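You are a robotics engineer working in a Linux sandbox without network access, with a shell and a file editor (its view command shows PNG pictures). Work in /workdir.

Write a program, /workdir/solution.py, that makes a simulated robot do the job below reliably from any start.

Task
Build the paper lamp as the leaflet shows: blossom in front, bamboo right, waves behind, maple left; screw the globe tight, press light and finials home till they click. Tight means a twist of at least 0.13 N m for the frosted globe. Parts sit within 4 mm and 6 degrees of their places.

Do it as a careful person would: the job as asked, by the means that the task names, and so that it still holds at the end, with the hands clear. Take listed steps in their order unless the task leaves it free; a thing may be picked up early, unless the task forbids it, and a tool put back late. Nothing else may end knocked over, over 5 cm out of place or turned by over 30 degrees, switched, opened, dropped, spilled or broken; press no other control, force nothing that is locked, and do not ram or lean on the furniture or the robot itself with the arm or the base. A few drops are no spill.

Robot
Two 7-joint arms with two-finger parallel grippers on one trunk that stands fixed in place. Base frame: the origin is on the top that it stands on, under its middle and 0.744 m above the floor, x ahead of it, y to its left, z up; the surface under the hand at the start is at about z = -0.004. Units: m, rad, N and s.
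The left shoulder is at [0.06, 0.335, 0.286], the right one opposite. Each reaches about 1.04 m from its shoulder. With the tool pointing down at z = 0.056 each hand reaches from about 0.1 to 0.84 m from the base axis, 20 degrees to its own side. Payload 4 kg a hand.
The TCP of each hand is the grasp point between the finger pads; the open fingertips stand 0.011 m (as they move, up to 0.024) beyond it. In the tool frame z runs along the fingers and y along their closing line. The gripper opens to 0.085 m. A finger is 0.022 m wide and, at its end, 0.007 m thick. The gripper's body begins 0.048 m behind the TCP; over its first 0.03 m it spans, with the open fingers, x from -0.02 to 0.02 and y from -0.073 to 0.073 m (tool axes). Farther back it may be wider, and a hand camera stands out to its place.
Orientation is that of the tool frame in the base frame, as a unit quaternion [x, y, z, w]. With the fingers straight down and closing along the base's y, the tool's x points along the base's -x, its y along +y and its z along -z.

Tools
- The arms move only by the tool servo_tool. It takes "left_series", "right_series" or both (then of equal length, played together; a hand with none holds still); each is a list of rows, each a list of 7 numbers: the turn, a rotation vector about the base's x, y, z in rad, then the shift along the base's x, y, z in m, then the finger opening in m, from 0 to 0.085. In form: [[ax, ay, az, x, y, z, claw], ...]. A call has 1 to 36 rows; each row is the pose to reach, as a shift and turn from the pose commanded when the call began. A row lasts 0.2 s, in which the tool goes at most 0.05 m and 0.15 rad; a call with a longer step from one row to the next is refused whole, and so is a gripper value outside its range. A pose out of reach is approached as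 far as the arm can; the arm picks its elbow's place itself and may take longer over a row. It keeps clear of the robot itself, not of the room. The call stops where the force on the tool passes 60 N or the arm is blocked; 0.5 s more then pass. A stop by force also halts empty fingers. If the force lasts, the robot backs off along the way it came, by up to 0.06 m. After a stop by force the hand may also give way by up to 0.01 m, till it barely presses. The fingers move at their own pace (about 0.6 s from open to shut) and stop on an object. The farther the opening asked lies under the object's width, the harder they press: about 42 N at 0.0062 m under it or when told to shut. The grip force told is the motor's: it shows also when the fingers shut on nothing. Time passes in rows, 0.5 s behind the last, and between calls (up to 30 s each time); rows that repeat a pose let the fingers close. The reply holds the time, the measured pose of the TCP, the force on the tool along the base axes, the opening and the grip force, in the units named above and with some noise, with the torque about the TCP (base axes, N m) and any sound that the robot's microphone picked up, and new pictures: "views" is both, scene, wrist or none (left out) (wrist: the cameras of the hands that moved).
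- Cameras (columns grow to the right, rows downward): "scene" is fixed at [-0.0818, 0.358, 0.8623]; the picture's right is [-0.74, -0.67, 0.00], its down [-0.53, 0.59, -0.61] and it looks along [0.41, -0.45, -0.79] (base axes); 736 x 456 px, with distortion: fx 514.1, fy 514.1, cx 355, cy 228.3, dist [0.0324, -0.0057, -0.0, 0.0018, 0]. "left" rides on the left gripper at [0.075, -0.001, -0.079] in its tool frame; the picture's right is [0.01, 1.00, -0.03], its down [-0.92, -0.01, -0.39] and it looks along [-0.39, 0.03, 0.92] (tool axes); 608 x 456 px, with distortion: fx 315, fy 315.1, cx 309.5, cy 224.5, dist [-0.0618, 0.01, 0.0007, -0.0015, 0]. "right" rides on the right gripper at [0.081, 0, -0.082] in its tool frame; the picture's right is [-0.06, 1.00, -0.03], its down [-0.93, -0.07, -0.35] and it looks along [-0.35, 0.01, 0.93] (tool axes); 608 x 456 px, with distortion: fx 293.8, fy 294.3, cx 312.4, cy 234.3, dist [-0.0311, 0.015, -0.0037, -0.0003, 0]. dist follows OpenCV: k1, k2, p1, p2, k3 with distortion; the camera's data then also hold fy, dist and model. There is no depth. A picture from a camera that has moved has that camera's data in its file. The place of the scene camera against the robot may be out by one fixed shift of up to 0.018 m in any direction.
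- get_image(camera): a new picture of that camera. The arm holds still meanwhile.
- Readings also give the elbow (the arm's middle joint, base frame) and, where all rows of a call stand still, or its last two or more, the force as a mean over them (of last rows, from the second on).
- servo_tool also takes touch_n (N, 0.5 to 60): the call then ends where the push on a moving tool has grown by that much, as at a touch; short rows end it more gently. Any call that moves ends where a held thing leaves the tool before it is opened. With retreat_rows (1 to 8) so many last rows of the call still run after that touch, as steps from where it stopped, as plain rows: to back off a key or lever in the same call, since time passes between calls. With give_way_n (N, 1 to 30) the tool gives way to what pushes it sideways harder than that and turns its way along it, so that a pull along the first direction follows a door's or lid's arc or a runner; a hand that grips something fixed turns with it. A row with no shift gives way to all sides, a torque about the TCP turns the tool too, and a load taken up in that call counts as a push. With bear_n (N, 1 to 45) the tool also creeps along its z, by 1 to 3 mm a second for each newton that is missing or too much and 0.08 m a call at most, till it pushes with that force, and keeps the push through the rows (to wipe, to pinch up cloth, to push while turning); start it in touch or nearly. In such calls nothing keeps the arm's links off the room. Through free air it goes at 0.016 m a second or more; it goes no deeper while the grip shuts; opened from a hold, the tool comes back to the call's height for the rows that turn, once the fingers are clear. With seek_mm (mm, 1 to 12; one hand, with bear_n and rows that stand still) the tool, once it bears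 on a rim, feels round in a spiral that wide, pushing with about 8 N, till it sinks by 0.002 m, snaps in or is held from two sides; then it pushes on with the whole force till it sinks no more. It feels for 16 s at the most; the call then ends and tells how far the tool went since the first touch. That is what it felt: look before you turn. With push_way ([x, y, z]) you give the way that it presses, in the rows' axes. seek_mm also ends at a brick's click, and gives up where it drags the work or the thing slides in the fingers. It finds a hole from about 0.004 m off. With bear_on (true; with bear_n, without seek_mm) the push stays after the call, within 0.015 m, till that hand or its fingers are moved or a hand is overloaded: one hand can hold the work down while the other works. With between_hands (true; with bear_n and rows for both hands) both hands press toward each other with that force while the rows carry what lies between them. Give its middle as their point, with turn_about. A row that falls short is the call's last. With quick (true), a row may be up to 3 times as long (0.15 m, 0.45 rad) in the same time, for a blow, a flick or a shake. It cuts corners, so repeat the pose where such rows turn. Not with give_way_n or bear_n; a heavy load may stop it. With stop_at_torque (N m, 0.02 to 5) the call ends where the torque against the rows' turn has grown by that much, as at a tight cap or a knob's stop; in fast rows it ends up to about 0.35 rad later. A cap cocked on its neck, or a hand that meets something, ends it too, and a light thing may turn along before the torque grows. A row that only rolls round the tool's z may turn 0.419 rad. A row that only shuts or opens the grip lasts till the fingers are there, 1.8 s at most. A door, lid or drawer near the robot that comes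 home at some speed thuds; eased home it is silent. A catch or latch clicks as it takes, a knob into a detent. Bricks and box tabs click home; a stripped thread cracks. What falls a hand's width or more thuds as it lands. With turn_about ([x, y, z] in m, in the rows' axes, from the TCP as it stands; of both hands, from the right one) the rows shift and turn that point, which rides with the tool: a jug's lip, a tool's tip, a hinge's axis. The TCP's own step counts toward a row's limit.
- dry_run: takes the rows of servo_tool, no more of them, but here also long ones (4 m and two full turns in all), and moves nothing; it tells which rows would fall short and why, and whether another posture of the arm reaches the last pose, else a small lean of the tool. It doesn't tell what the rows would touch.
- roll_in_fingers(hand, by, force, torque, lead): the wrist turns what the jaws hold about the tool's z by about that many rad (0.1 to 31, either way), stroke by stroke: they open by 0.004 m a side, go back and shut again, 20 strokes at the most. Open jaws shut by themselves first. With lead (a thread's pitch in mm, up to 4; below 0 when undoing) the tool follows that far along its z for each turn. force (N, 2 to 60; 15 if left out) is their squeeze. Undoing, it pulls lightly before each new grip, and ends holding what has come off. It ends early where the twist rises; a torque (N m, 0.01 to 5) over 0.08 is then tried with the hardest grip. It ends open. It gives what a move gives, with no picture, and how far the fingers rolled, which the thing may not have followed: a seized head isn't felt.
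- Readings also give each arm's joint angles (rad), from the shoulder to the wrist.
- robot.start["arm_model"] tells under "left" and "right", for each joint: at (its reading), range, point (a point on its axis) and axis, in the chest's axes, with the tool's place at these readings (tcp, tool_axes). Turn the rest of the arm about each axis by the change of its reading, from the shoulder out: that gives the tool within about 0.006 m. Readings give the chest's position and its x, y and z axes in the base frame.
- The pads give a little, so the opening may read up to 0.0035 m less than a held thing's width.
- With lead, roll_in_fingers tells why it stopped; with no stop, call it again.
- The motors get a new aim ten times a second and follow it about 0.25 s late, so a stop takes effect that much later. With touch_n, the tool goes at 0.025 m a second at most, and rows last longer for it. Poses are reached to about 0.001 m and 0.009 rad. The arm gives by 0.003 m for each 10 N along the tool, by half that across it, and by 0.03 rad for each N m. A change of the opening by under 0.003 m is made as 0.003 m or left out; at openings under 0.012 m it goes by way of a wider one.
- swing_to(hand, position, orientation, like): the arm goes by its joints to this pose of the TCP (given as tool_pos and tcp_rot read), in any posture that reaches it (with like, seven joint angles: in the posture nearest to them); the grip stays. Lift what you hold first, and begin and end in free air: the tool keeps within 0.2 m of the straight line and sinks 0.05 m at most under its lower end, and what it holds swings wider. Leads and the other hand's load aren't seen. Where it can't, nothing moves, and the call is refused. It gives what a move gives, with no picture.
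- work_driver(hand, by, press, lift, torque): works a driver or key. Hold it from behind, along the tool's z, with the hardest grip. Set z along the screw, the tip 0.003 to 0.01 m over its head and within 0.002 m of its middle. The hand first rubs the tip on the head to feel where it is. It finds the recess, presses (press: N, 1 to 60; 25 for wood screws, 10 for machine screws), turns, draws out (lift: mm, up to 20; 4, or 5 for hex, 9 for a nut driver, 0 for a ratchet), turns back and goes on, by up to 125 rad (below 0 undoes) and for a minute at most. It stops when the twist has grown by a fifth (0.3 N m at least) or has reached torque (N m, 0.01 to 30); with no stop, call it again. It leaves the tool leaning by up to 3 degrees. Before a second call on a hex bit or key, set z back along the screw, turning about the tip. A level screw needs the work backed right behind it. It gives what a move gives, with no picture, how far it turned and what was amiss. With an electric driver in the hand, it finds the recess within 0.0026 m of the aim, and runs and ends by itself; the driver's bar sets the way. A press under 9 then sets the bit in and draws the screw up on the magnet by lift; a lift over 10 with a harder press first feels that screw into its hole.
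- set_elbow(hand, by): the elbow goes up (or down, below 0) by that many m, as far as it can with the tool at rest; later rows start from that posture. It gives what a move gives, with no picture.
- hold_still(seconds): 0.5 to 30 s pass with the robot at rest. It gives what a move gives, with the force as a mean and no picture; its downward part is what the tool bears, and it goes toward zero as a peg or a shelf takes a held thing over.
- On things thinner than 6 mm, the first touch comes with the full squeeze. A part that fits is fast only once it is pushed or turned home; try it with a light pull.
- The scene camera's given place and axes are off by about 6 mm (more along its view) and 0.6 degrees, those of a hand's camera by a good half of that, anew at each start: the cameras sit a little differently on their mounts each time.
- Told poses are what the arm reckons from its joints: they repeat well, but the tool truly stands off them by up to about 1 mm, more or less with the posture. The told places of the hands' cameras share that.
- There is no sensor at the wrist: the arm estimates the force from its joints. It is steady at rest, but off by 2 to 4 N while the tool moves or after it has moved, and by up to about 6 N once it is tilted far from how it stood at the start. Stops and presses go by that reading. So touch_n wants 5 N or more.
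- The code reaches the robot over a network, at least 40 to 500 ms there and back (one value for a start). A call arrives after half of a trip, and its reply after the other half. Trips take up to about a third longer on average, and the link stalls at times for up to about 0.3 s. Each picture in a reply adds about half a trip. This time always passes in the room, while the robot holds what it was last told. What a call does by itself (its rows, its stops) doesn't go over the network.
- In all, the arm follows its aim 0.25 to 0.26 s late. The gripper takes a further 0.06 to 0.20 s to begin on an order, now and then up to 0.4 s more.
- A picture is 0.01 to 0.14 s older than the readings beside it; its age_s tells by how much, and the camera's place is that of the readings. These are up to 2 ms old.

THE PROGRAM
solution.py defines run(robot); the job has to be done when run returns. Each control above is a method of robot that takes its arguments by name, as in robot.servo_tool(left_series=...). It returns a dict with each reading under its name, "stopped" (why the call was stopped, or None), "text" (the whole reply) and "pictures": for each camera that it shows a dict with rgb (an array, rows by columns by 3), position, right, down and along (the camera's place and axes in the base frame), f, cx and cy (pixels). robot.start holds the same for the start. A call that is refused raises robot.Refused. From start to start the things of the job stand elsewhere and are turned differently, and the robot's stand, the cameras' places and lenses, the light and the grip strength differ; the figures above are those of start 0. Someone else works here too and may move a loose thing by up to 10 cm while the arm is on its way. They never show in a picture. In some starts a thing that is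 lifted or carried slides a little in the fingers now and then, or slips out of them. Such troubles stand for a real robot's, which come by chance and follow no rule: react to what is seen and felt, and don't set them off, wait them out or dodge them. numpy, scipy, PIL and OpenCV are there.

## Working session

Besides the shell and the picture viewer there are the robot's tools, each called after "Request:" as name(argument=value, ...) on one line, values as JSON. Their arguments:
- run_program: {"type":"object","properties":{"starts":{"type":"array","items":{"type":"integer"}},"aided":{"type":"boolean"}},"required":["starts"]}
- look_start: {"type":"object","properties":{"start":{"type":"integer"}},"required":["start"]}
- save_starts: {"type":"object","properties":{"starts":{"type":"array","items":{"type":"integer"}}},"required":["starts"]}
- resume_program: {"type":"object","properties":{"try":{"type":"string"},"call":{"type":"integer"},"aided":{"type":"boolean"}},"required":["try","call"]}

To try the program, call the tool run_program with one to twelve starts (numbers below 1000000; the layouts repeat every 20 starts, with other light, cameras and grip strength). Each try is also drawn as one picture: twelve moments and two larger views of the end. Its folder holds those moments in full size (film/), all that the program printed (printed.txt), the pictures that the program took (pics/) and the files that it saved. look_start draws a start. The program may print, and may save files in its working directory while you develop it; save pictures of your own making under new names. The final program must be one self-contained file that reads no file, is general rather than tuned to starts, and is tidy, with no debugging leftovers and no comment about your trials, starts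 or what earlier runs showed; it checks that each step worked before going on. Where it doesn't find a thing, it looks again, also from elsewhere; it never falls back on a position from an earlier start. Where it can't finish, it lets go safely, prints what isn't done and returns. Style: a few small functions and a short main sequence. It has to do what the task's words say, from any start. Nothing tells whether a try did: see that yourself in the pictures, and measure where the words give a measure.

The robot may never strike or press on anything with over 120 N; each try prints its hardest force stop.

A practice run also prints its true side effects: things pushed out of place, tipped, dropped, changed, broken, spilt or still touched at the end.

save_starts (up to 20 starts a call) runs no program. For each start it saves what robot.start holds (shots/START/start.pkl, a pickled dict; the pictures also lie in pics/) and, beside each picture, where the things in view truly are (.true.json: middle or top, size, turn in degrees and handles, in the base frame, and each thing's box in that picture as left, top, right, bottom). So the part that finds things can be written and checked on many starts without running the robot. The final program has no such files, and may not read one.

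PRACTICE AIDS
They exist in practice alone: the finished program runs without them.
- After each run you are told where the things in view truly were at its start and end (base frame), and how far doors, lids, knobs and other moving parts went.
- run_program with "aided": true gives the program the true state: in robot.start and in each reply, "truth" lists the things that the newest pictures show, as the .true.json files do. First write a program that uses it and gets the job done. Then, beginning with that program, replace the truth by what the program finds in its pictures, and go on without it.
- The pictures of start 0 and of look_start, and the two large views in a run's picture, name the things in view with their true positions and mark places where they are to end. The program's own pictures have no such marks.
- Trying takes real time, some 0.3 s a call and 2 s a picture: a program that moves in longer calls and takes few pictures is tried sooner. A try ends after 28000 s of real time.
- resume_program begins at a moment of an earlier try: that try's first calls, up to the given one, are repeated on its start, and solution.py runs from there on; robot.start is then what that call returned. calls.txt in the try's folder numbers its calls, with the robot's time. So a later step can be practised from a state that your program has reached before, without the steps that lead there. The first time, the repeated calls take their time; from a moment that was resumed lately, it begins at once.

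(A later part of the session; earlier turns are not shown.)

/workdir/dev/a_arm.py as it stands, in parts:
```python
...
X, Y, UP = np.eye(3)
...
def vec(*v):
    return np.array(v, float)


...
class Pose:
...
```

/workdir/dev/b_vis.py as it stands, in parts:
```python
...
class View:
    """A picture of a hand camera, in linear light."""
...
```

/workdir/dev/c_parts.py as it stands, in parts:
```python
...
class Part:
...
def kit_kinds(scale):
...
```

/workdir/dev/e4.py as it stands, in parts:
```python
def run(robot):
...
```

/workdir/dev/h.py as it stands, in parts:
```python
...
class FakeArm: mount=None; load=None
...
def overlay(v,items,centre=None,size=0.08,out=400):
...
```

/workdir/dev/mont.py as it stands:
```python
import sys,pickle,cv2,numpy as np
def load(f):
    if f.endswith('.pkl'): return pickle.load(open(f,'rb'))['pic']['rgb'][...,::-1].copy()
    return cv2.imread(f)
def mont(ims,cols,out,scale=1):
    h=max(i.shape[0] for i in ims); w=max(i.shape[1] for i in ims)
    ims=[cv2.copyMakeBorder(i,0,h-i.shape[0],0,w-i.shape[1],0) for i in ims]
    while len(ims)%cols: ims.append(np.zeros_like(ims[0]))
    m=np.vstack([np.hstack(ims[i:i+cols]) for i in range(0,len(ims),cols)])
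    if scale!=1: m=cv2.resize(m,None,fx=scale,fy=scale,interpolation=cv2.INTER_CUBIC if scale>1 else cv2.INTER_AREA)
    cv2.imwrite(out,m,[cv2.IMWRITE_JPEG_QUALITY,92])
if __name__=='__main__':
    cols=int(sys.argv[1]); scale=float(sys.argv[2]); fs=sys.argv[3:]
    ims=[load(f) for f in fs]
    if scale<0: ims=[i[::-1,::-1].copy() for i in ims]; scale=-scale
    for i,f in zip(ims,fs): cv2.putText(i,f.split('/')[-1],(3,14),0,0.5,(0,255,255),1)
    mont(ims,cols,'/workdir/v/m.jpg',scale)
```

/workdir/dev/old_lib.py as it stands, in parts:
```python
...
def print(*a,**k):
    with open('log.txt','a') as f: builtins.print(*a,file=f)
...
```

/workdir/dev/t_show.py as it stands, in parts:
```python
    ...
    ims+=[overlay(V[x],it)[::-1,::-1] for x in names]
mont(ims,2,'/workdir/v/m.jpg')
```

View /workdir/runs/012_start0/film.png

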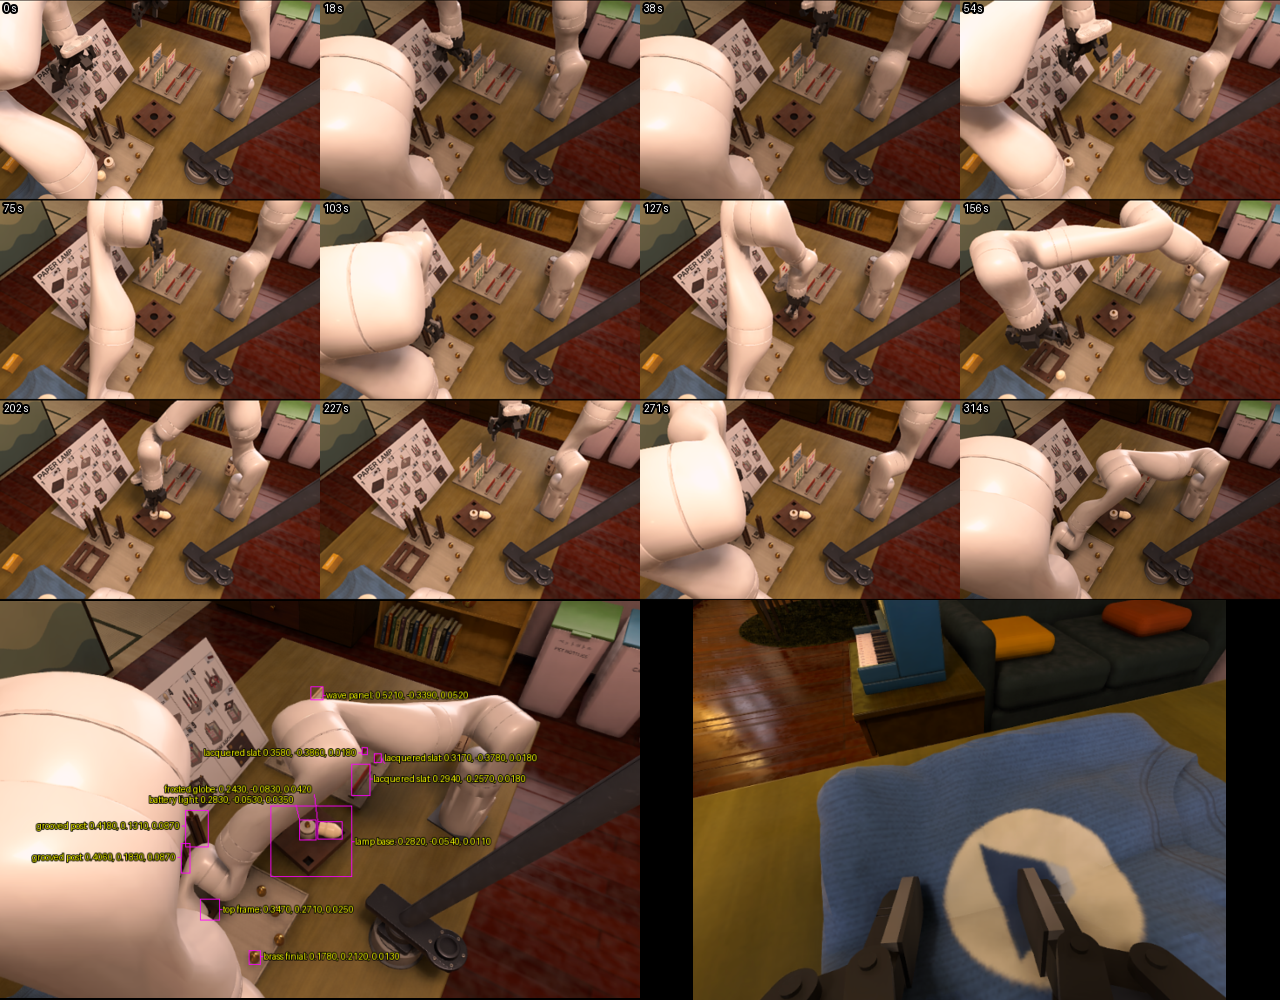

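```bash
cd /workdir/dev && cat >> h.py <<'E'
_K={}
def lv(run,n):
    d=pickle.load(open(f'/workdir/runs/{run}/v{n}.pkl','rb')); arm=FakeArm(); arm.tool=Pose(d['p'],d['R']); arm.width=d['w']; arm.mount=Pose(*d['mount']); arm.wood=d['wood']; arm.side=d['side']
    K=None
    if d['scale']: K=_K.get(d['scale']) or _K.setdefault(d['scale'],kit_kinds(d['scale']))
    mk=lambda p: Part(K[p[0]],Pose(p[1],p[2]))
    arm.load=d['load'] and mk(d['load'])
    v=View(arm,dict(d['pic'],rgb=cv2.imdecode(d['jpg'],1)[...,::-1].copy())); v.truth=d['truth']; v.parts=[mk(p) for p in d['parts']]; v.nbuilt=d['nbuilt']; v.K=K; v.d=d
    return v
E
cat > sv.py <<'E'
# sv.py cols out run:n[:size[:what]] ...   what: load | part index | none ; size 0 = whole picture; trailing ! = no overlay
from h import *
cols,out=map(int,sys.argv[1:3]); ims=[]; run=None
for a in sys.argv[3:]:
    bare=a.endswith('!'); p=a.rstrip('!').split(':'); run=p[0].replace('/','_start') or run; v=lv(run,int(p[1])); size=float(p[2]) if len(p)>2 else 0
    items=[] if bare else [(q.shape,q.pose) for q in v.parts]+[(q.shape,q.pose,(255,0,255)) for q in v.load]
    c=None
    if size:
        c=v.tool(UP*0.015)
        if len(p)>3: c=v.parts[int(p[3])].middle if p[3].lstrip('-').isdigit() else vec(*map(float,p[3].split(',')))
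    im=overlay(v,items,c,size,out)
    if not size and out!=456: im=cv2.resize(im,(out*4//3,out),interpolation=cv2.INTER_AREA)
    cv2.putText(im,f'{run[9:]}:{p[1]}',(3,12),0,0.4,(0,255,255),1); ims.append(im)
mont(ims,cols,'/workdir/v/m.jpg')
E
python3 sv.py 4 330 012/0:19:.08 :20:.08 :21:.08 :27:.08 012/104:19:.08 :20:.08 :21:.08 :31:.08; cat e4.py | head -60; cat ../runs/006_start0/log.txt | head -30 | cut -c1-220
```

```text
def run(robot):
    L,R=Arm(robot,'left'),Arm(robot,'right'); T=robot.start
    c=lambda n,i=0: np.array(things(T,n)[i]['centre'])
    for a in(L,R): a.move([a.p[0],a.p[1],0.38])
    tb=things(T,'lamp base')[0]; b=c('lamp base'); b[2]=tb['foot_top_z'][1]; dz=b[2]-0.026; by=wrap(np.radians(tb['yaw']),np.pi/2)
    def up(a,z): a.move([a.p[0],a.p[1],z])
    def park(a): 
        g=1 if a is L else -1
        up(a,0.35); a.swing(vec(0.3,0.55*g,0.4),down(1.5*g))
    def st(a,tag,n):
        r=snap(a,f'{a.reply["time"]:04.0f}{tag}'); print('   ',[(t['centre'],t['yaw'],t['tilt']) for t in things(r,n)+things(r,'base')])
    def pick(a,p,Rt,w,z,n):
        a.move(vec(p[0],p[1],0.27),Rt); 
        a.move(p+[0,0,0.06],Rt,w,hold=1); st(a,'pre',n)
        a.move(p,Rt,step=0.02); a.move(p,Rt); a.still(2,0.0); say(a,'shut '+n); a.move(p+[0,0,0.03],Rt,step=0.01); up(a,z); say(a,'lifted'); st(a,'held',n)
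    def place(a,p,Rt,depth,n):
        a.move([p[0],p[1],a.p[2]],Rt); a.move(p,Rt); a.move(p,Rt,hold=2); say(a,'over'); st(a,'over',n)
        a.move(p-[0,0,depth],Rt,touch_n=7,step=0.004); say(a,'touch'); st(a,'touch',n)
    park(L)
    if T['pictures']['left']['f']==315.0:
        p=c('light'); p[2]=0.046
        pick(R,p,down(-1.57+0.22),0.06,0.25,'light')
        place(R,b+[0,0,0.05],down(-1.57),0.024,'light')
        R.still(2,0.06); up(R,0.11); st(R,'rel','light'); R.still(2,0.0); R.move(b+[0,0,0.04],down(-1.57),touch_n=7,step=0.004); say(R,'touch')
        for f in (10,20,30,42):
            R.still(5,bear_n=f); say(R,f'bear{f}')
        up(R,0.27); st(R,'pressed','light')
        p=c('globe'); p[2]=0.032
        pick(R,p,down(-1.57+0.22),0.06,0.25,'globe')
        place(R,b+[0,0,0.075],down(-1.57),0.03,'globe')
        for i in range(2):
            R.read(robot.roll_in_fingers(hand='right',by=20,lead=1.5,torque=0.2)); say(R,'roll'); st(R,'roll','globe');st(R,'roll','light'); print(R.reply['text'])
            if R.reply['stopped']: break
        return
    park(R); Rb=turn(UP*by)
    L.swing(vec(0.33,0.12,0.3),down(0.3))
    for i,(sx,sy) in zip((3,2,1,0),((1,-1),(1,1),(-1,-1),(-1,1))):
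        t=things(T,'post')[i]; p=np.array(t['centre']); p[2]=t['foot_top_z'][0]+0.135; y=wrap(np.radians(t['yaw']),np.pi/2)
        pick(L,p,down(y),0.035,0.34,'post')
        place(L,b+Rb@vec(sx,sy,0)*0.0496+[0,0,0.14],down(by),0.035,'post')
        L.still(2,0.035); up(L,0.27); st(L,'rel','post')
    park(L); R.swing(vec(0.33,-0.3,0.3),down(-1.4))
    for n,idx,zg in(('slat',(0,1,2,3),0.036),('panel',(0,1,2,3),0.104)):
      for i,k in zip(idx,(2,3,0,1)):
        t=things(T,n)[i]; p=np.array(t['centre']); p[2]=t['foot_top_z'][0]+zg; y=wrap(np.radians(t['yaw'])+1.57,np.pi)-1.57
        pick(R,p,down(y),0.02,0.2+zg,n)
        d=turn(UP*(by+k*np.pi/2))[:,0]
        place(R,b+d*0.0496+[0,0,0.135+zg],down(by+(-1.57 if k%2==0 else -3.14)),0.06 if n=='slat' else 0.12,n)
        R.still(2,0.02); say(R,'open'); up(R,0.27); say(R,'up'); st(R,'rel',n)
    park(R); L.swing(vec(0.33,0.25,0.3),down(1.8))
    t=things(T,'frame')[0]; p=np.array(t['centre']); p[2]=t['foot_top_z'][0]+0.045; y=np.radians(t['yaw'])
    pick(L,p,down(y),0.04,0.26,'frame')
    place(L,b+[0,0,0.2],down(by+1.57),0.04,'frame')
    L.still(2,0.04); up(L,0.3); st(L,'rel','frame')
    [([0.265, 0.221, 0.03], 90.0, 0), ([0.282, -0.053, 0.011], -92.0, 0)]
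16 shut light: p[0.2636 0.2209 0.0469] w0.0348 F[ 1.9 -0.5  0.9] M[ 0.14  0.25 -0.05] []
19 lifted: p[0.2643 0.2214 0.2501] w0.0348 F[ 1.4 -1.1 -1.8] M[ 0.26  0.34 -0.12] []
    [([0.264, 0.221, 0.234], 91.0, 0), ([0.282, -0.053, 0.011], -92.0, 0)]
24 over: p[ 0.282  -0.0536  0.0762] w0.0348 F[ 1.4  0.7 -0.9] M[0.08 0.33 0.01] []
    [([0.282, -0.054, 0.06], 78.0, 0), ([0.282, -0.053, 0.011], -92.0, 0)]
26 touch: p[ 0.2824 -0.0532  0.0556] w0.0348 F[ 0.2  1.4 -1.9] M[-0.07 -0.1  -0.04] ["stopped in row 7 (right hand): the force on the tool changed by as much as was asked; the commanded pose now lies on the row's line, a
    [([0.282, -0.053, 0.039], 78.0, 0), ([0.282, -0.053, 0.011], -92.0, 0)]
    [([0.282, -0.053, 0.039], 78.0, 0), ([0.282, -0.053, 0.011], -92.0, 0)]
32 touch: p[ 0.282  -0.053   0.0913] w0.0000 F[ 0.5 -0.9  2. ] M[ 0.19  0.09 -0.03] ["stopped in row 6 (right hand): the force on the tool changed by as much as was asked; the commanded pose now lies on the row's line, a
34 bear10: p[ 0.2823 -0.0522  0.091 ] w0.0000 F[-0.2 -2.1  9.8] M[ 0.28  0.18 -0.08] []
35 bear20: p[ 0.2823 -0.0518  0.0866] w0.0000 F[-1.9 -1.9 20.1] M[-0.04  0.3  -0.14] ['heard: snap']
37 bear30: p[ 0.2819 -0.0521  0.0864] w0.0000 F[-4.7 -5.  28.9] M[ 0.07  0.27 -0.15] []
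38 bear42: p[ 0.2817 -0.0528  0.0862] w0.0000 F[-6.8 -8.  44. ] M[ 0.03  0.32 -0.14] []
    [([0.282, -0.053, 0.034], 78.0, 0), ([0.282, -0.053, 0.011], -92.0, 0)]
    [([0.254, 0.272, 0.028], 166.0, 0), ([0.282, -0.053, 0.011], -92.0, 0)]
48 shut globe: p[0.2537 0.2721 0.0333] w0.0332 F[-0.6 -0.2  1.4] M[ 0.09 -0.05 -0.19] []
51 lifted: p[0.2527 0.2715 0.251 ] w0.0332 F[ 0.1  0.5 -1.7] M[-0.05  0.06 -0.11] []
    [([0.253, 0.272, 0.245], 166.0, 0), ([0.282, -0.053, 0.011], -92.0, 0)]
56 over: p[ 0.282  -0.0529  0.1016] w0.0332 F[-0.2  0.1 -1.4] M[ 0.   -0.05 -0.18] []
    [([0.282, -0.053, 0.096], 153.0, 0), ([0.282, -0.053, 0.011], -92.0, 0)]
58 touch: p[ 0.2824 -0.0533  0.0876] w0.0332 F[ 1.2 -0.4  1.5] M[0.06 0.13 0.1 ] ["stopped in row 5 (right hand): the force on the tool changed by as much as was asked; the commanded pose now lies on the row's line, as f
    [([0.282, -0.053, 0.082], 154.0, 0), ([0.282, -0.053, 0.011], -92.0, 0)]
130 roll: p[ 0.2826 -0.0536  0.0843] w0.0479 F[ 0.5  0.8 -0.3] M[0.09 0.04 0.03] ['fingers rolled: 16.005', 'strokes: 7', 'stopped: the twist at the wrist rose to the torque asked for']
    [([0.283, -0.053, 0.078], -57.0, 0), ([0.282, -0.053, 0.011], -92.0, 0)]
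    [([0.282, -0.053, 0.034], 64.0, 0), ([0.282, -0.053, 0.011], -92.0, 0)]
time: 130.3
left_tool_pos: [0.3002, 0.5505, 0.3998]
left_tcp_rot: [-0.682, 0.731, -0.002, -0.002]
left_ft_force: [1.5, -0.9, 1.1]
```

View /workdir/v/m.jpg

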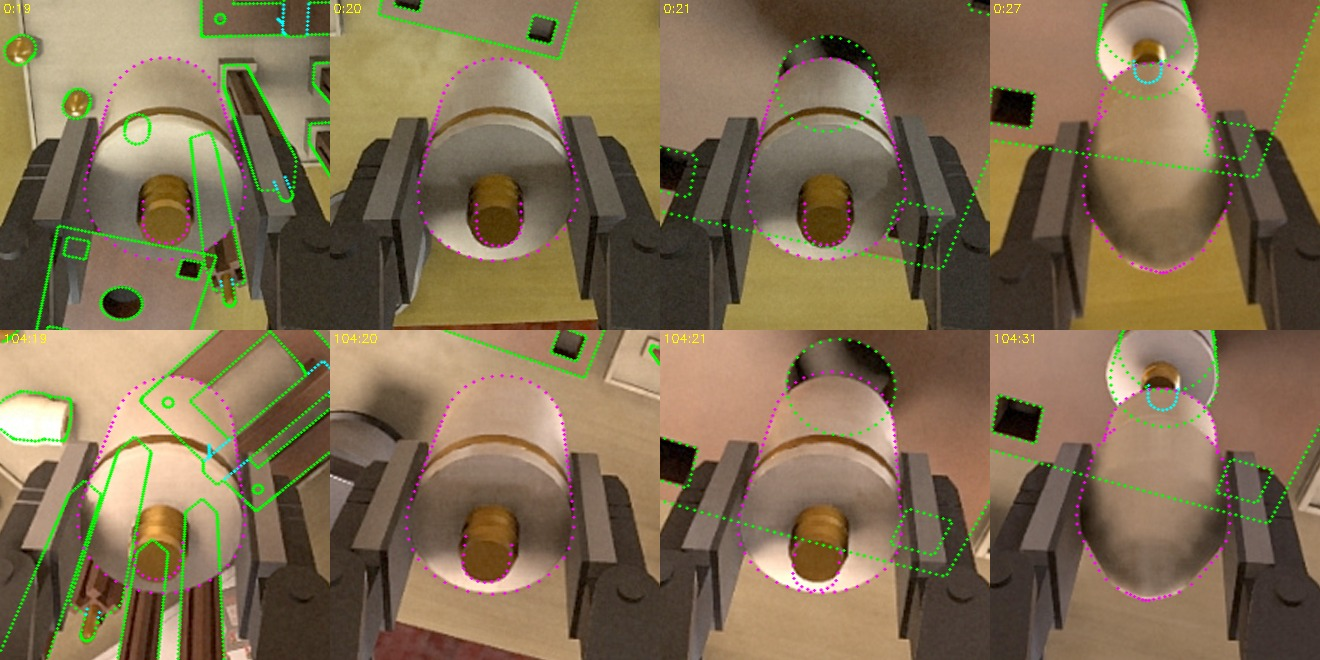

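```bash
cd /workdir
cat > dev/e7.py <<'E'
import numpy as np
def say(tag, r):
    print(f"{r['time']:.1f}", tag, r['right_tool_pos'], r['right_ft_force'], r['right_grip_width'], [l for l in r["text"].split("\n") if not l.startswith(("left", "right", "chest", "time"))], [k for k in r if not k.startswith(("left","right","chest"))] if tag=='seek0' else '')
def run(robot):
    S=lambda rows,**k: robot.servo_tool(right_series=[[0,0,0,*map(float,r),0.0] for r in rows],**k)
    say('start',robot.start)
    say('seek0',S([[0,0,0]]*2,bear_n=10,seek_mm=4))
    for d in ((0.002,0),(-0.002,0.002),(0,-0.0035)):
        say('up',S([[0,0,0.006],[0,0,0.012],[*d,0.012]]))
        say('seek',S([[0,0,0]]*2,bear_n=10,seek_mm=5))
        t=robot.get_image(camera='right')['truth']; print([(x['name'],x['centre'],x['tilt']) for x in t if 'globe' in x['name'] or 'base' in x['name']])
E
cp dev/e7.py solution.py
```

```text
(no output)
```

Request:
resume_program(try="012_start0", call=93, aided=true)

```text
start 0: the program ran to its end; ended at 212 s after 10 calls; force stops 0; side effects: andon globe is still touched; picture: runs/013_start0/film.png
truly, at the start (base frame, m): lamp base middle [0.282, -0.053, 0.011], turned -92.0 degrees; grooved post middle [0.405, 0.183, 0.087], turned 103.0 degrees; grooved post middle [0.417, 0.131, 0.087], turned 103.0 degrees; grooved post middle [0.333, 0.167, 0.087], turned 103.0 degrees; grooved post middle [0.321, 0.102, 0.087], turned 121.0 degrees; lacquered slat middle [0.317, -0.378, 0.018], turned 101.0 degrees; blossom panel middle [0.438, -0.355, 0.052], turned -79.0 degrees; lacquered slat middle [0.294, -0.257, 0.018], turned 101.0 degrees; bamboo panel middle [0.414, -0.234, 0.052], turned 101.0 degrees; lacquered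 slat middle [0.358, -0.386, 0.018], turned 97.0 degrees; wave panel middle [0.521, -0.339, 0.052], turned -79.0 degrees; lacquered slat middle [0.347, -0.247, 0.018], turned -79.0 degrees; maple panel middle [0.497, -0.218, 0.052], turned 101.0 degrees; top frame middle [0.346, 0.271, 0.025], turned 103.0 degrees; battery light middle [0.264, 0.221, 0.03], turned 90.0 degrees; frosted globe middle [0.253, 0.272, 0.028], turned 166.0 degrees
truly, at the end (base frame, m): lamp base middle [0.279, -0.058, 0.011], turned -92.0 degrees; grooved post middle [0.406, 0.183, 0.087], turned 103.0 degrees; grooved post middle [0.418, 0.131, 0.087], turned 103.0 degrees; grooved post middle [0.334, 0.167, 0.087], turned 103.0 degrees; grooved post middle [0.322, 0.102, 0.087], turned 121.0 degrees; lacquered slat middle [0.317, -0.378, 0.018], turned 101.0 degrees; blossom panel middle [0.438, -0.355, 0.052], turned -79.0 degrees; lacquered slat middle [0.294, -0.257, 0.018], turned 101.0 degrees; bamboo panel middle [0.414, -0.234, 0.052], turned 101.0 degrees; lacquered slat middle [0.358, -0.386, 0.018], turned 97.0 degrees; lacquered slat middle [0.347, -0.247, 0.018], turned -79.0 degrees; maple panel middle [0.497, -0.218, 0.052], turned 101.0 degrees; top frame middle [0.347, 0.271, 0.025], turned 103.0 degrees; battery light middle [0.279, -0.058, 0.034], turned 2.0 degrees; frosted globe middle [0.28, -0.058, 0.082], turned -139.0 degrees; brass finial middle [0.178, 0.212, 0.013], turned -17.0 degrees
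179.3 start [0.2823, -0.054, 0.103] [1.3, 0.2, 0.5] 0.0332 ["stopped in row 4 (right hand): the force on the tool changed by as much as was asked; the commanded pose now lies on the row's line, as far along as the tool got"] 
184.7 seek0 [0.2847, -0.0535, 0.0963] [-0.6, 1.0, 0.6] 0.0332 ['the right tool went since the first touch: [0.0025, 0.0005, -0.0067]', 'stopped in row 2 (right hand): it sank and bears again, or is held from two sides; the commanded pose is now the measured one'] ['stopped', 'text', 'time', 'the right tool went since the first touch', 'stopped in row 2 (right hand)', 'truth', 'pictures']
185.9 up [0.2869, -0.053, 0.1083] [0.0, 2.2, -1.6] 0.0332 [] 
194.3 seek [0.282, -0.0552, 0.0957] [0.3, 0.8, 1.1] 0.0332 ['the right tool went since the first touch: [-0.0048, -0.0019, -0.008]', 'stopped in row 2 (right hand): it sank and bears again, or is held from two sides; the commanded pose is now the measured one'] 
[('lamp base', [0.282, -0.055, 0.011], 0), ('frosted globe', [0.281, -0.055, 0.082], 0)]
195.7 up [0.2803, -0.053, 0.1083] [1.2, 1.0, -1.9] 0.0332 [] 
202.6 seek [0.2802, -0.0574, 0.0957] [0.5, 0.9, -0.6] 0.0332 ['the right tool went since the first touch: [-0.0001, -0.0046, -0.0082]', 'stopped in row 2 (right hand): it sank and bears again, or is held from two sides; the commanded pose is now the measured one'] 
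[('lamp base', [0.28, -0.057, 0.011], 0), ('frosted globe', [0.28, -0.057, 0.082], 0)]
203.9 up [0.2796, -0.0608, 0.1077] [1.7, 0.8, -0.9] 0.0332 [] 
211.6 seek [0.2806, -0.0585, 0.096] [-0.2, -0.6, -0.2] 0.0332 ['the right tool went since the first touch: [0.001, 0.0022, -0.0077]', 'stopped in row 2 (right hand): it sank and bears again, or is held from two sides; the commanded pose is now the measured one'] 
[('lamp base', [0.279, -0.058, 0.011], 0), ('frosted globe', [0.28, -0.058, 0.082], 1)]
```

```bash
cd /workdir && cat > dev/e7.py <<'E'
import numpy as np
def say(tag, r):
    print(f"{r['time']:.1f}", tag, r['right_tool_pos'], r['right_ft_force'], r['right_moment'], r['right_grip_width'], [l[:90] for l in r["text"].split("\n") if not l.startswith(("left", "right", "chest", "time"))])
def run(robot):
    S=lambda rows,w=0.0,**k: robot.servo_tool(right_series=[[*map(float,r),w] for r in rows],**k)
    def T():
        t=robot.get_image(camera='right')['truth']+robot.get_image(camera='scene')['truth']; print('   ',{x['name'][-5:]:(x['centre'],x['yaw'],x['tilt']) for x in t if x['name'][-5:] in('globe',' base','light')})
    say('seek0',S([[0]*6]*2,bear_n=10,seek_mm=4)); T()
    for q in (0.05,0.1,0.15,0.2,0.3,0.45,0.7):
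        say(f'roll{q}',robot.roll_in_fingers(hand='right',by=20 if q<0.06 else 2,lead=1.5,torque=q)); T()
E
cp dev/e7.py solution.py
```

```text
(no output)
```

Request:
resume_program(try="012_start0", call=93, aided=true)

```text
start 0: the program ran to its end; ended at 373 s after 24 calls; force stops 0; side effects: the hand isn't clear of andon globe; picture: runs/014_start0/film.png
truly, at the start (base frame, m): lamp base middle [0.282, -0.053, 0.011], turned -92.0 degrees; grooved post middle [0.405, 0.183, 0.087], turned 103.0 degrees; grooved post middle [0.417, 0.131, 0.087], turned 103.0 degrees; grooved post middle [0.333, 0.167, 0.087], turned 103.0 degrees; grooved post middle [0.321, 0.102, 0.087], turned 121.0 degrees; lacquered slat middle [0.317, -0.378, 0.018], turned 101.0 degrees; blossom panel middle [0.438, -0.355, 0.052], turned -79.0 degrees; lacquered slat middle [0.294, -0.257, 0.018], turned 101.0 degrees; bamboo panel middle [0.414, -0.234, 0.052], turned 101.0 degrees; lacquered slat middle [0.358, -0.386, 0.018], turned 97.0 degrees; wave panel middle [0.521, -0.339, 0.052], turned -79.0 degrees; lacquered slat middle [0.347, -0.247, 0.018], turned -79.0 degrees; maple panel middle [0.497, -0.218, 0.052], turned 101.0 degrees; top frame middle [0.346, 0.271, 0.025], turned 103.0 degrees; battery light middle [0.264, 0.221, 0.03], turned 90.0 degrees; frosted globe middle [0.253, 0.272, 0.028], turned 166.0 degrees
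truly, at the end (base frame, m): lamp base middle [0.282, -0.054, 0.011], turned -92.0 degrees; grooved post middle [0.406, 0.183, 0.087], turned 103.0 degrees; grooved post middle [0.418, 0.131, 0.087], turned 103.0 degrees; grooved post middle [0.334, 0.167, 0.087], turned 103.0 degrees; grooved post middle [0.322, 0.102, 0.087], turned 121.0 degrees; lacquered slat middle [0.317, -0.378, 0.018], turned 101.0 degrees; blossom panel middle [0.438, -0.355, 0.052], turned -79.0 degrees; lacquered slat middle [0.294, -0.257, 0.018], turned 101.0 degrees; bamboo panel middle [0.414, -0.234, 0.052], turned 101.0 degrees; lacquered slat middle [0.358, -0.386, 0.018], turned 97.0 degrees; lacquered slat middle [0.347, -0.247, 0.018], turned -79.0 degrees; maple panel middle [0.497, -0.218, 0.052], turned 101.0 degrees; top frame middle [0.347, 0.271, 0.025], turned 103.0 degrees; battery light middle [0.283, -0.054, 0.036], turned 1.0 degrees; frosted globe middle [0.284, -0.054, 0.079], turned 23.0 degrees; brass finial middle [0.178, 0.212, 0.013], turned -17.0 degrees
184.7 seek0 [0.2847, -0.0535, 0.0963] [-0.6, 1.0, 0.6] [0.1, -0.01, -0.04] 0.0332 ['the right tool went since the first touch: [0.0025, 0.0005, -0.0067]', 'stopped in row 2 (right hand): it sank and bears again, or is held from two sides; the com']
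    {' base': ([0.282, -0.054, 0.011], -92.0, 0), 'light': ([0.283, -0.054, 0.035], 2.0, 2), 'globe': ([0.284, -0.053, 0.082], -139.0, 2)}
245.2 roll0.05 [0.2854, -0.0529, 0.0936] [0.8, 0.5, 0.1] [0.2, 0.08, 0.14] 0.0488 ['fingers rolled: 12.741', 'strokes: 5']
    {' base': ([0.282, -0.054, 0.011], -92.0, 0), 'light': ([0.283, -0.053, 0.035], 2.0, 2), 'globe': ([0.285, -0.053, 0.079], -149.0, 2)}
267.4 roll0.1 [0.2855, -0.0524, 0.0929] [1.5, 0.0, -0.4] [0.02, 0.14, -0.04] 0.0488 ['fingers rolled: 2.007', 'strokes: 2']
    {' base': ([0.282, -0.054, 0.011], -92.0, 0), 'light': ([0.283, -0.053, 0.035], 1.0, 3), 'globe': ([0.285, -0.052, 0.079], 96.0, 3)}
297.1 roll0.15 [0.2853, -0.0536, 0.0925] [1.2, 0.3, -1.0] [0.11, 0.26, -0.1] 0.0488 ['fingers rolled: 1.134', 'strokes: 3', 'stopped: the twist at the wrist rose to the torque asked for']
    {' base': ([0.282, -0.054, 0.011], -92.0, 0), 'light': ([0.283, -0.053, 0.035], -7.0, 2), 'globe': ([0.285, -0.052, 0.078], 15.0, 2)}
309.5 roll0.2 [0.2851, -0.0538, 0.0926] [0.3, -0.4, -1.5] [0.22, 0.21, -0.06] 0.0488 ['fingers rolled: 0.035', 'strokes: 2', 'stopped: the twist at the wrist rose to the torque asked for']
    {' base': ([0.282, -0.054, 0.011], -92.0, 0), 'light': ([0.283, -0.053, 0.035], -20.0, 2), 'globe': ([0.285, -0.053, 0.078], 3.0, 2)}
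325.9 roll0.3 [0.2849, -0.054, 0.0925] [-0.7, 0.5, 0.1] [0.06, -0.14, -0.01] 0.05 ['fingers rolled: 2.007', 'strokes: 3']
    {' base': ([0.282, -0.054, 0.011], -92.0, 0), 'light': ([0.283, -0.054, 0.035], -132.0, 2), 'globe': ([0.285, -0.053, 0.078], -111.0, 2)}
350.4 roll0.45 [0.2846, -0.0541, 0.0929] [1.2, -0.2, 0.7] [0.15, 0.12, -0.19] 0.0488 ['fingers rolled: 2.007', 'strokes: 3']
    {' base': ([0.282, -0.054, 0.011], -92.0, 0), 'light': ([0.283, -0.054, 0.035], 115.0, 2), 'globe': ([0.284, -0.054, 0.079], 136.0, 2)}
373.0 roll0.7 [0.2839, -0.0551, 0.0935] [2.7, 0.7, 0.1] [-0.11, 0.37, 0.06] 0.0488 ['fingers rolled: 2.007', 'strokes: 3']
    {' base': ([0.282, -0.054, 0.011], -92.0, 0), 'light': ([0.283, -0.054, 0.036], 1.0, 2), 'globe': ([0.284, -0.054, 0.079], 23.0, 2)}
```

```bash
cd /workdir && tail -26 runs/014_start0/calls.txt | head -16; tail -8 runs/006_start0/calls.txt; cat > dev/e7.py <<'E'
import numpy as np
def run(robot):
    S=lambda rows,w=0.0,**k: robot.servo_tool(right_series=[[*map(float,r),w] for r in rows],**k)
    def T():
        t=robot.get_image(camera='right')['truth']+robot.get_image(camera='scene')['truth']; return {x['name'][-5:]:x['yaw'] for x in t if x['name'][-5:] in('globe',' base','light')}
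    M=lambda: [robot.hold_still(seconds=0.5)['right_moment'][2] for _ in range(4)]
    print(T(), robot.start['right_joint angles'])
    for k in range(6):
        a=M(); S([[0]*6]*2); b=M(); r=S([[0,0,-0.03*i,0,0,0] for i in range(1,6)]); c=M(); S([[0]*6]*2,0.045); d=M()
        print(a,b,r['right_moment'][2],c,d,T())
E
cp dev/e7.py solution.py
```

```text
92 177.9 s servo_tool
93 179.3 s servo_tool
94 184.7 s servo_tool
95 184.8 s get_image
96 185.0 s get_image
97 245.2 s roll_in_fingers
98 245.3 s get_image
99 245.5 s get_image
100 267.4 s roll_in_fingers
101 267.5 s get_image
102 267.7 s get_image
103 297.1 s roll_in_fingers
104 297.2 s get_image
105 297.4 s get_image
106 309.5 s roll_in_fingers
107 309.6 s get_image
41 55.1 s servo_tool
42 56.3 s servo_tool
43 56.4 s get_image
44 58.2 s servo_tool
45 58.3 s get_image
46 130.3 s roll_in_fingers
47 130.4 s get_image
48 130.6 s get_image
```

Request:
resume_program(try="006_start0", call=46, aided=true)

```text
start 0: the program ran to its end; ended at 266 s after 128 calls; force stops 0; side effects: the hand isn't clear of andon light; picture: runs/015_start0/film.png
truly, at the start (base frame, m): lamp base middle [0.282, -0.053, 0.011], turned -92.0 degrees; grooved post middle [0.405, 0.183, 0.087], turned 103.0 degrees; grooved post middle [0.417, 0.131, 0.087], turned 103.0 degrees; grooved post middle [0.333, 0.167, 0.087], turned 103.0 degrees; grooved post middle [0.321, 0.102, 0.087], turned 121.0 degrees; lacquered slat middle [0.317, -0.378, 0.018], turned 101.0 degrees; blossom panel middle [0.438, -0.355, 0.052], turned -79.0 degrees; lacquered slat middle [0.294, -0.257, 0.018], turned 101.0 degrees; bamboo panel middle [0.414, -0.234, 0.052], turned 101.0 degrees; lacquered slat middle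 [0.358, -0.386, 0.018], turned 97.0 degrees; wave panel middle [0.521, -0.339, 0.052], turned -79.0 degrees; lacquered slat middle [0.347, -0.247, 0.018], turned -79.0 degrees; maple panel middle [0.497, -0.218, 0.052], turned 101.0 degrees; top frame middle [0.346, 0.271, 0.025], turned 103.0 degrees; battery light middle [0.264, 0.221, 0.03], turned 90.0 degrees; frosted globe middle [0.253, 0.272, 0.028], turned 166.0 degrees
truly, at the end (base frame, m): lamp base middle [0.282, -0.053, 0.011], turned -92.0 degrees; grooved post middle [0.406, 0.183, 0.087], turned 103.0 degrees; grooved post middle [0.418, 0.131, 0.087], turned 103.0 degrees; grooved post middle [0.334, 0.167, 0.087], turned 103.0 degrees; grooved post middle [0.322, 0.102, 0.087], turned 121.0 degrees; lacquered slat middle [0.317, -0.378, 0.018], turned 101.0 degrees; blossom panel middle [0.438, -0.355, 0.052], turned -79.0 degrees; lacquered slat middle [0.294, -0.257, 0.018], turned 101.0 degrees; bamboo panel middle [0.414, -0.234, 0.052], turned 101.0 degrees; lacquered slat middle [0.358, -0.386, 0.018], turned 97.0 degrees; lacquered slat middle [0.347, -0.247, 0.018], turned -79.0 degrees; maple panel middle [0.497, -0.218, 0.052], turned 101.0 degrees; top frame middle [0.343, 0.27, 0.025], turned 103.0 degrees; battery light middle [0.282, -0.053, 0.034], turned 16.0 degrees; frosted globe middle [0.283, -0.054, 0.078], turned -107.0 degrees; brass finial middle [0.178, 0.212, 0.013], turned -17.0 degrees
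{' base': -92.0, 'light': 64.0, 'globe': -57.0} [1.197, 0.476, 0.408, 2.15, -0.349, 0.56, -1.578]
[0.02, 0.02, 0.02, 0.04] [0.02, 0.04, 0.03, 0.03] 0.23 [0.23, 0.21, 0.19, 0.2] [-0.01, 0.01, 0.0, 0.0] {' base': -92.0, 'light': 57.0, 'globe': -65.0}
[0.0, -0.01, 0.0, -0.01] [-0.03, -0.02, -0.02, -0.02] -0.04 [-0.1, -0.11, -0.13, -0.14] [-0.25, -0.25, -0.25, -0.24] {' base': -92.0, 'light': 49.0, 'globe': -73.0}
[-0.25, -0.25, -0.25, -0.25] [-0.2, -0.19, -0.21, -0.21] 0.15 [0.13, 0.11, 0.1, 0.09] [-0.03, -0.02, -0.02, -0.01] {' base': -92.0, 'light': 41.0, 'globe': -82.0}
[-0.02, -0.02, -0.02, -0.01] [-0.01, -0.01, -0.01, -0.02] 0.07 [0.03, 0.03, 0.0, 0.0] [-0.09, -0.11, -0.1, -0.09] {' base': -92.0, 'light': 32.0, 'globe': -90.0}
[-0.11, -0.09, -0.09, -0.09] [-0.14, -0.14, -0.15, -0.14] 0.15 [0.14, 0.12, 0.1, 0.09] [-0.04, -0.02, -0.03, -0.02] {' base': -92.0, 'light': 24.0, 'globe': -99.0}
[-0.04, -0.02, -0.03, -0.02] [-0.01, -0.01, -0.01, -0.02] 0.2 [0.18, 0.14, 0.12, 0.12] [0.02, 0.03, 0.03, 0.03] {' base': -92.0, 'light': 16.0, 'globe': -107.0}
```

```bash
cd /workdir && cat > dev/e7.py <<'E'
import numpy as np
def run(robot):
    S=lambda rows,w=0.0,**k: robot.servo_tool(right_series=[[*map(float,r),w] for r in rows],**k)
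    def T():
        t=robot.get_image(camera='right')['truth']+robot.get_image(camera='scene')['truth']; return {x['name'][-5:]:x['yaw'] for x in t if x['name'][-5:] in('globe',' base','light')}
    X=lambda r:[l[:70] for l in r["text"].split("\n") if not l.startswith(("left", "right", "chest", "time"))]
    z=robot.start['right_tool_pos'][2]
    for q in (0.15,0.2,0.25,0.3,0.4,0.5,0.7,1.0):
        a=S([[0]*6]*2); b=S([[0]*6]*3,bear_n=25); r=S([[0,0,-0.02*i,0,0,0] for i in range(1,21)],bear_n=25,stop_at_torque=q); d=S([[0]*6]*2,0.045)
        print(q,[x['right_moment'][2] for x in(a,b,r,d)],r['right_ft_force'],r['right_tool_pos'][2],X(r),X(d),T())
        S([[0,0,0,0,0,z-d['right_tool_pos'][2]]],0.045)
E
cp dev/e7.py solution.py
```

```text
(no output)
```

Request:
resume_program(try="006_start0", call=46, aided=true)

```text
start 0: the program ran to its end; ended at 198 s after 56 calls; force stops 0; side effects: the hand isn't clear of andon light; picture: runs/016_start0/film.png
truly, at the start (base frame, m): lamp base middle [0.282, -0.053, 0.011], turned -92.0 degrees; grooved post middle [0.405, 0.183, 0.087], turned 103.0 degrees; grooved post middle [0.417, 0.131, 0.087], turned 103.0 degrees; grooved post middle [0.333, 0.167, 0.087], turned 103.0 degrees; grooved post middle [0.321, 0.102, 0.087], turned 121.0 degrees; lacquered slat middle [0.317, -0.378, 0.018], turned 101.0 degrees; blossom panel middle [0.438, -0.355, 0.052], turned -79.0 degrees; lacquered slat middle [0.294, -0.257, 0.018], turned 101.0 degrees; bamboo panel middle [0.414, -0.234, 0.052], turned 101.0 degrees; lacquered slat middle [0.358, -0.386, 0.018], turned 97.0 degrees; wave panel middle [0.521, -0.339, 0.052], turned -79.0 degrees; lacquered slat middle [0.347,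 -0.247, 0.018], turned -79.0 degrees; maple panel middle [0.497, -0.218, 0.052], turned 101.0 degrees; top frame middle [0.346, 0.271, 0.025], turned 103.0 degrees; battery light middle [0.264, 0.221, 0.03], turned 90.0 degrees; frosted globe middle [0.253, 0.272, 0.028], turned 166.0 degrees
truly, at the end (base frame, m): lamp base middle [0.282, -0.053, 0.011], turned -92.0 degrees; grooved post middle [0.406, 0.183, 0.087], turned 103.0 degrees; grooved post middle [0.418, 0.131, 0.087], turned 103.0 degrees; grooved post middle [0.334, 0.167, 0.087], turned 103.0 degrees; grooved post middle [0.322, 0.102, 0.087], turned 121.0 degrees; lacquered slat middle [0.317, -0.378, 0.018], turned 101.0 degrees; blossom panel middle [0.438, -0.355, 0.052], turned -79.0 degrees; lacquered slat middle [0.294, -0.257, 0.018], turned 101.0 degrees; bamboo panel middle [0.414, -0.234, 0.052], turned 101.0 degrees; lacquered slat middle [0.358, -0.386, 0.018], turned 97.0 degrees; lacquered slat middle [0.347, -0.247, 0.018], turned -79.0 degrees; maple panel middle [0.497, -0.218, 0.052], turned 101.0 degrees; top frame middle [0.343, 0.27, 0.025], turned 103.0 degrees; battery light middle [0.282, -0.053, 0.034], turned -10.0 degrees; frosted globe middle [0.283, -0.053, 0.078], turned -133.0 degrees; brass finial middle [0.178, 0.212, 0.013], turned -17.0 degrees
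0.15 [0.02, 0.03, -0.13, -0.15] [-0.2, 0.6, 2.3] 0.0844 ['stopped in row 3 (right hand): the torque grew by the amount asked; th'] [] {' base': -92.0, 'light': 64.0, 'globe': -58.0}
0.2 [-0.15, -0.13, -0.05, -0.01] [1.6, 0.1, 1.1] 0.0846 ['stopped in row 2 (right hand): the torque grew by the amount asked; th'] [] {' base': -92.0, 'light': 63.0, 'globe': -59.0}
0.25 [-0.04, -0.02, -0.05, -0.01] [1.2, 1.3, 1.1] 0.0848 ['stopped in row 3 (right hand): the torque grew by the amount asked; th'] [] {' base': -92.0, 'light': 62.0, 'globe': -60.0}
0.3 [0.0, 0.0, -0.12, -0.04] [-0.2, -0.6, 0.0] 0.0841 ['stopped in row 3 (right hand): the torque grew by the amount asked; th'] [] {' base': -92.0, 'light': 62.0, 'globe': -61.0}
0.4 [-0.1, -0.09, -0.07, 0.0] [1.7, -0.2, 0.3] 0.0843 ['stopped in row 7 (right hand): the torque grew by the amount asked; th'] [] {' base': -92.0, 'light': 56.0, 'globe': -66.0}
0.5 [-0.01, -0.01, 0.24, -0.15] [-4.1, -3.9, 24.5] 0.0841 [] [] {' base': -92.0, 'light': 35.0, 'globe': -88.0}
0.7 [-0.07, -0.08, 0.2, -0.06] [-4.6, -1.9, 26.5] 0.0739 [] [] {' base': -92.0, 'light': 12.0, 'globe': -110.0}
1.0 [-0.11, -0.04, 0.17, -0.06] [-3.8, -1.5, 25.3] 0.0743 [] [] {' base': -92.0, 'light': -10.0, 'globe': -133.0}
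```

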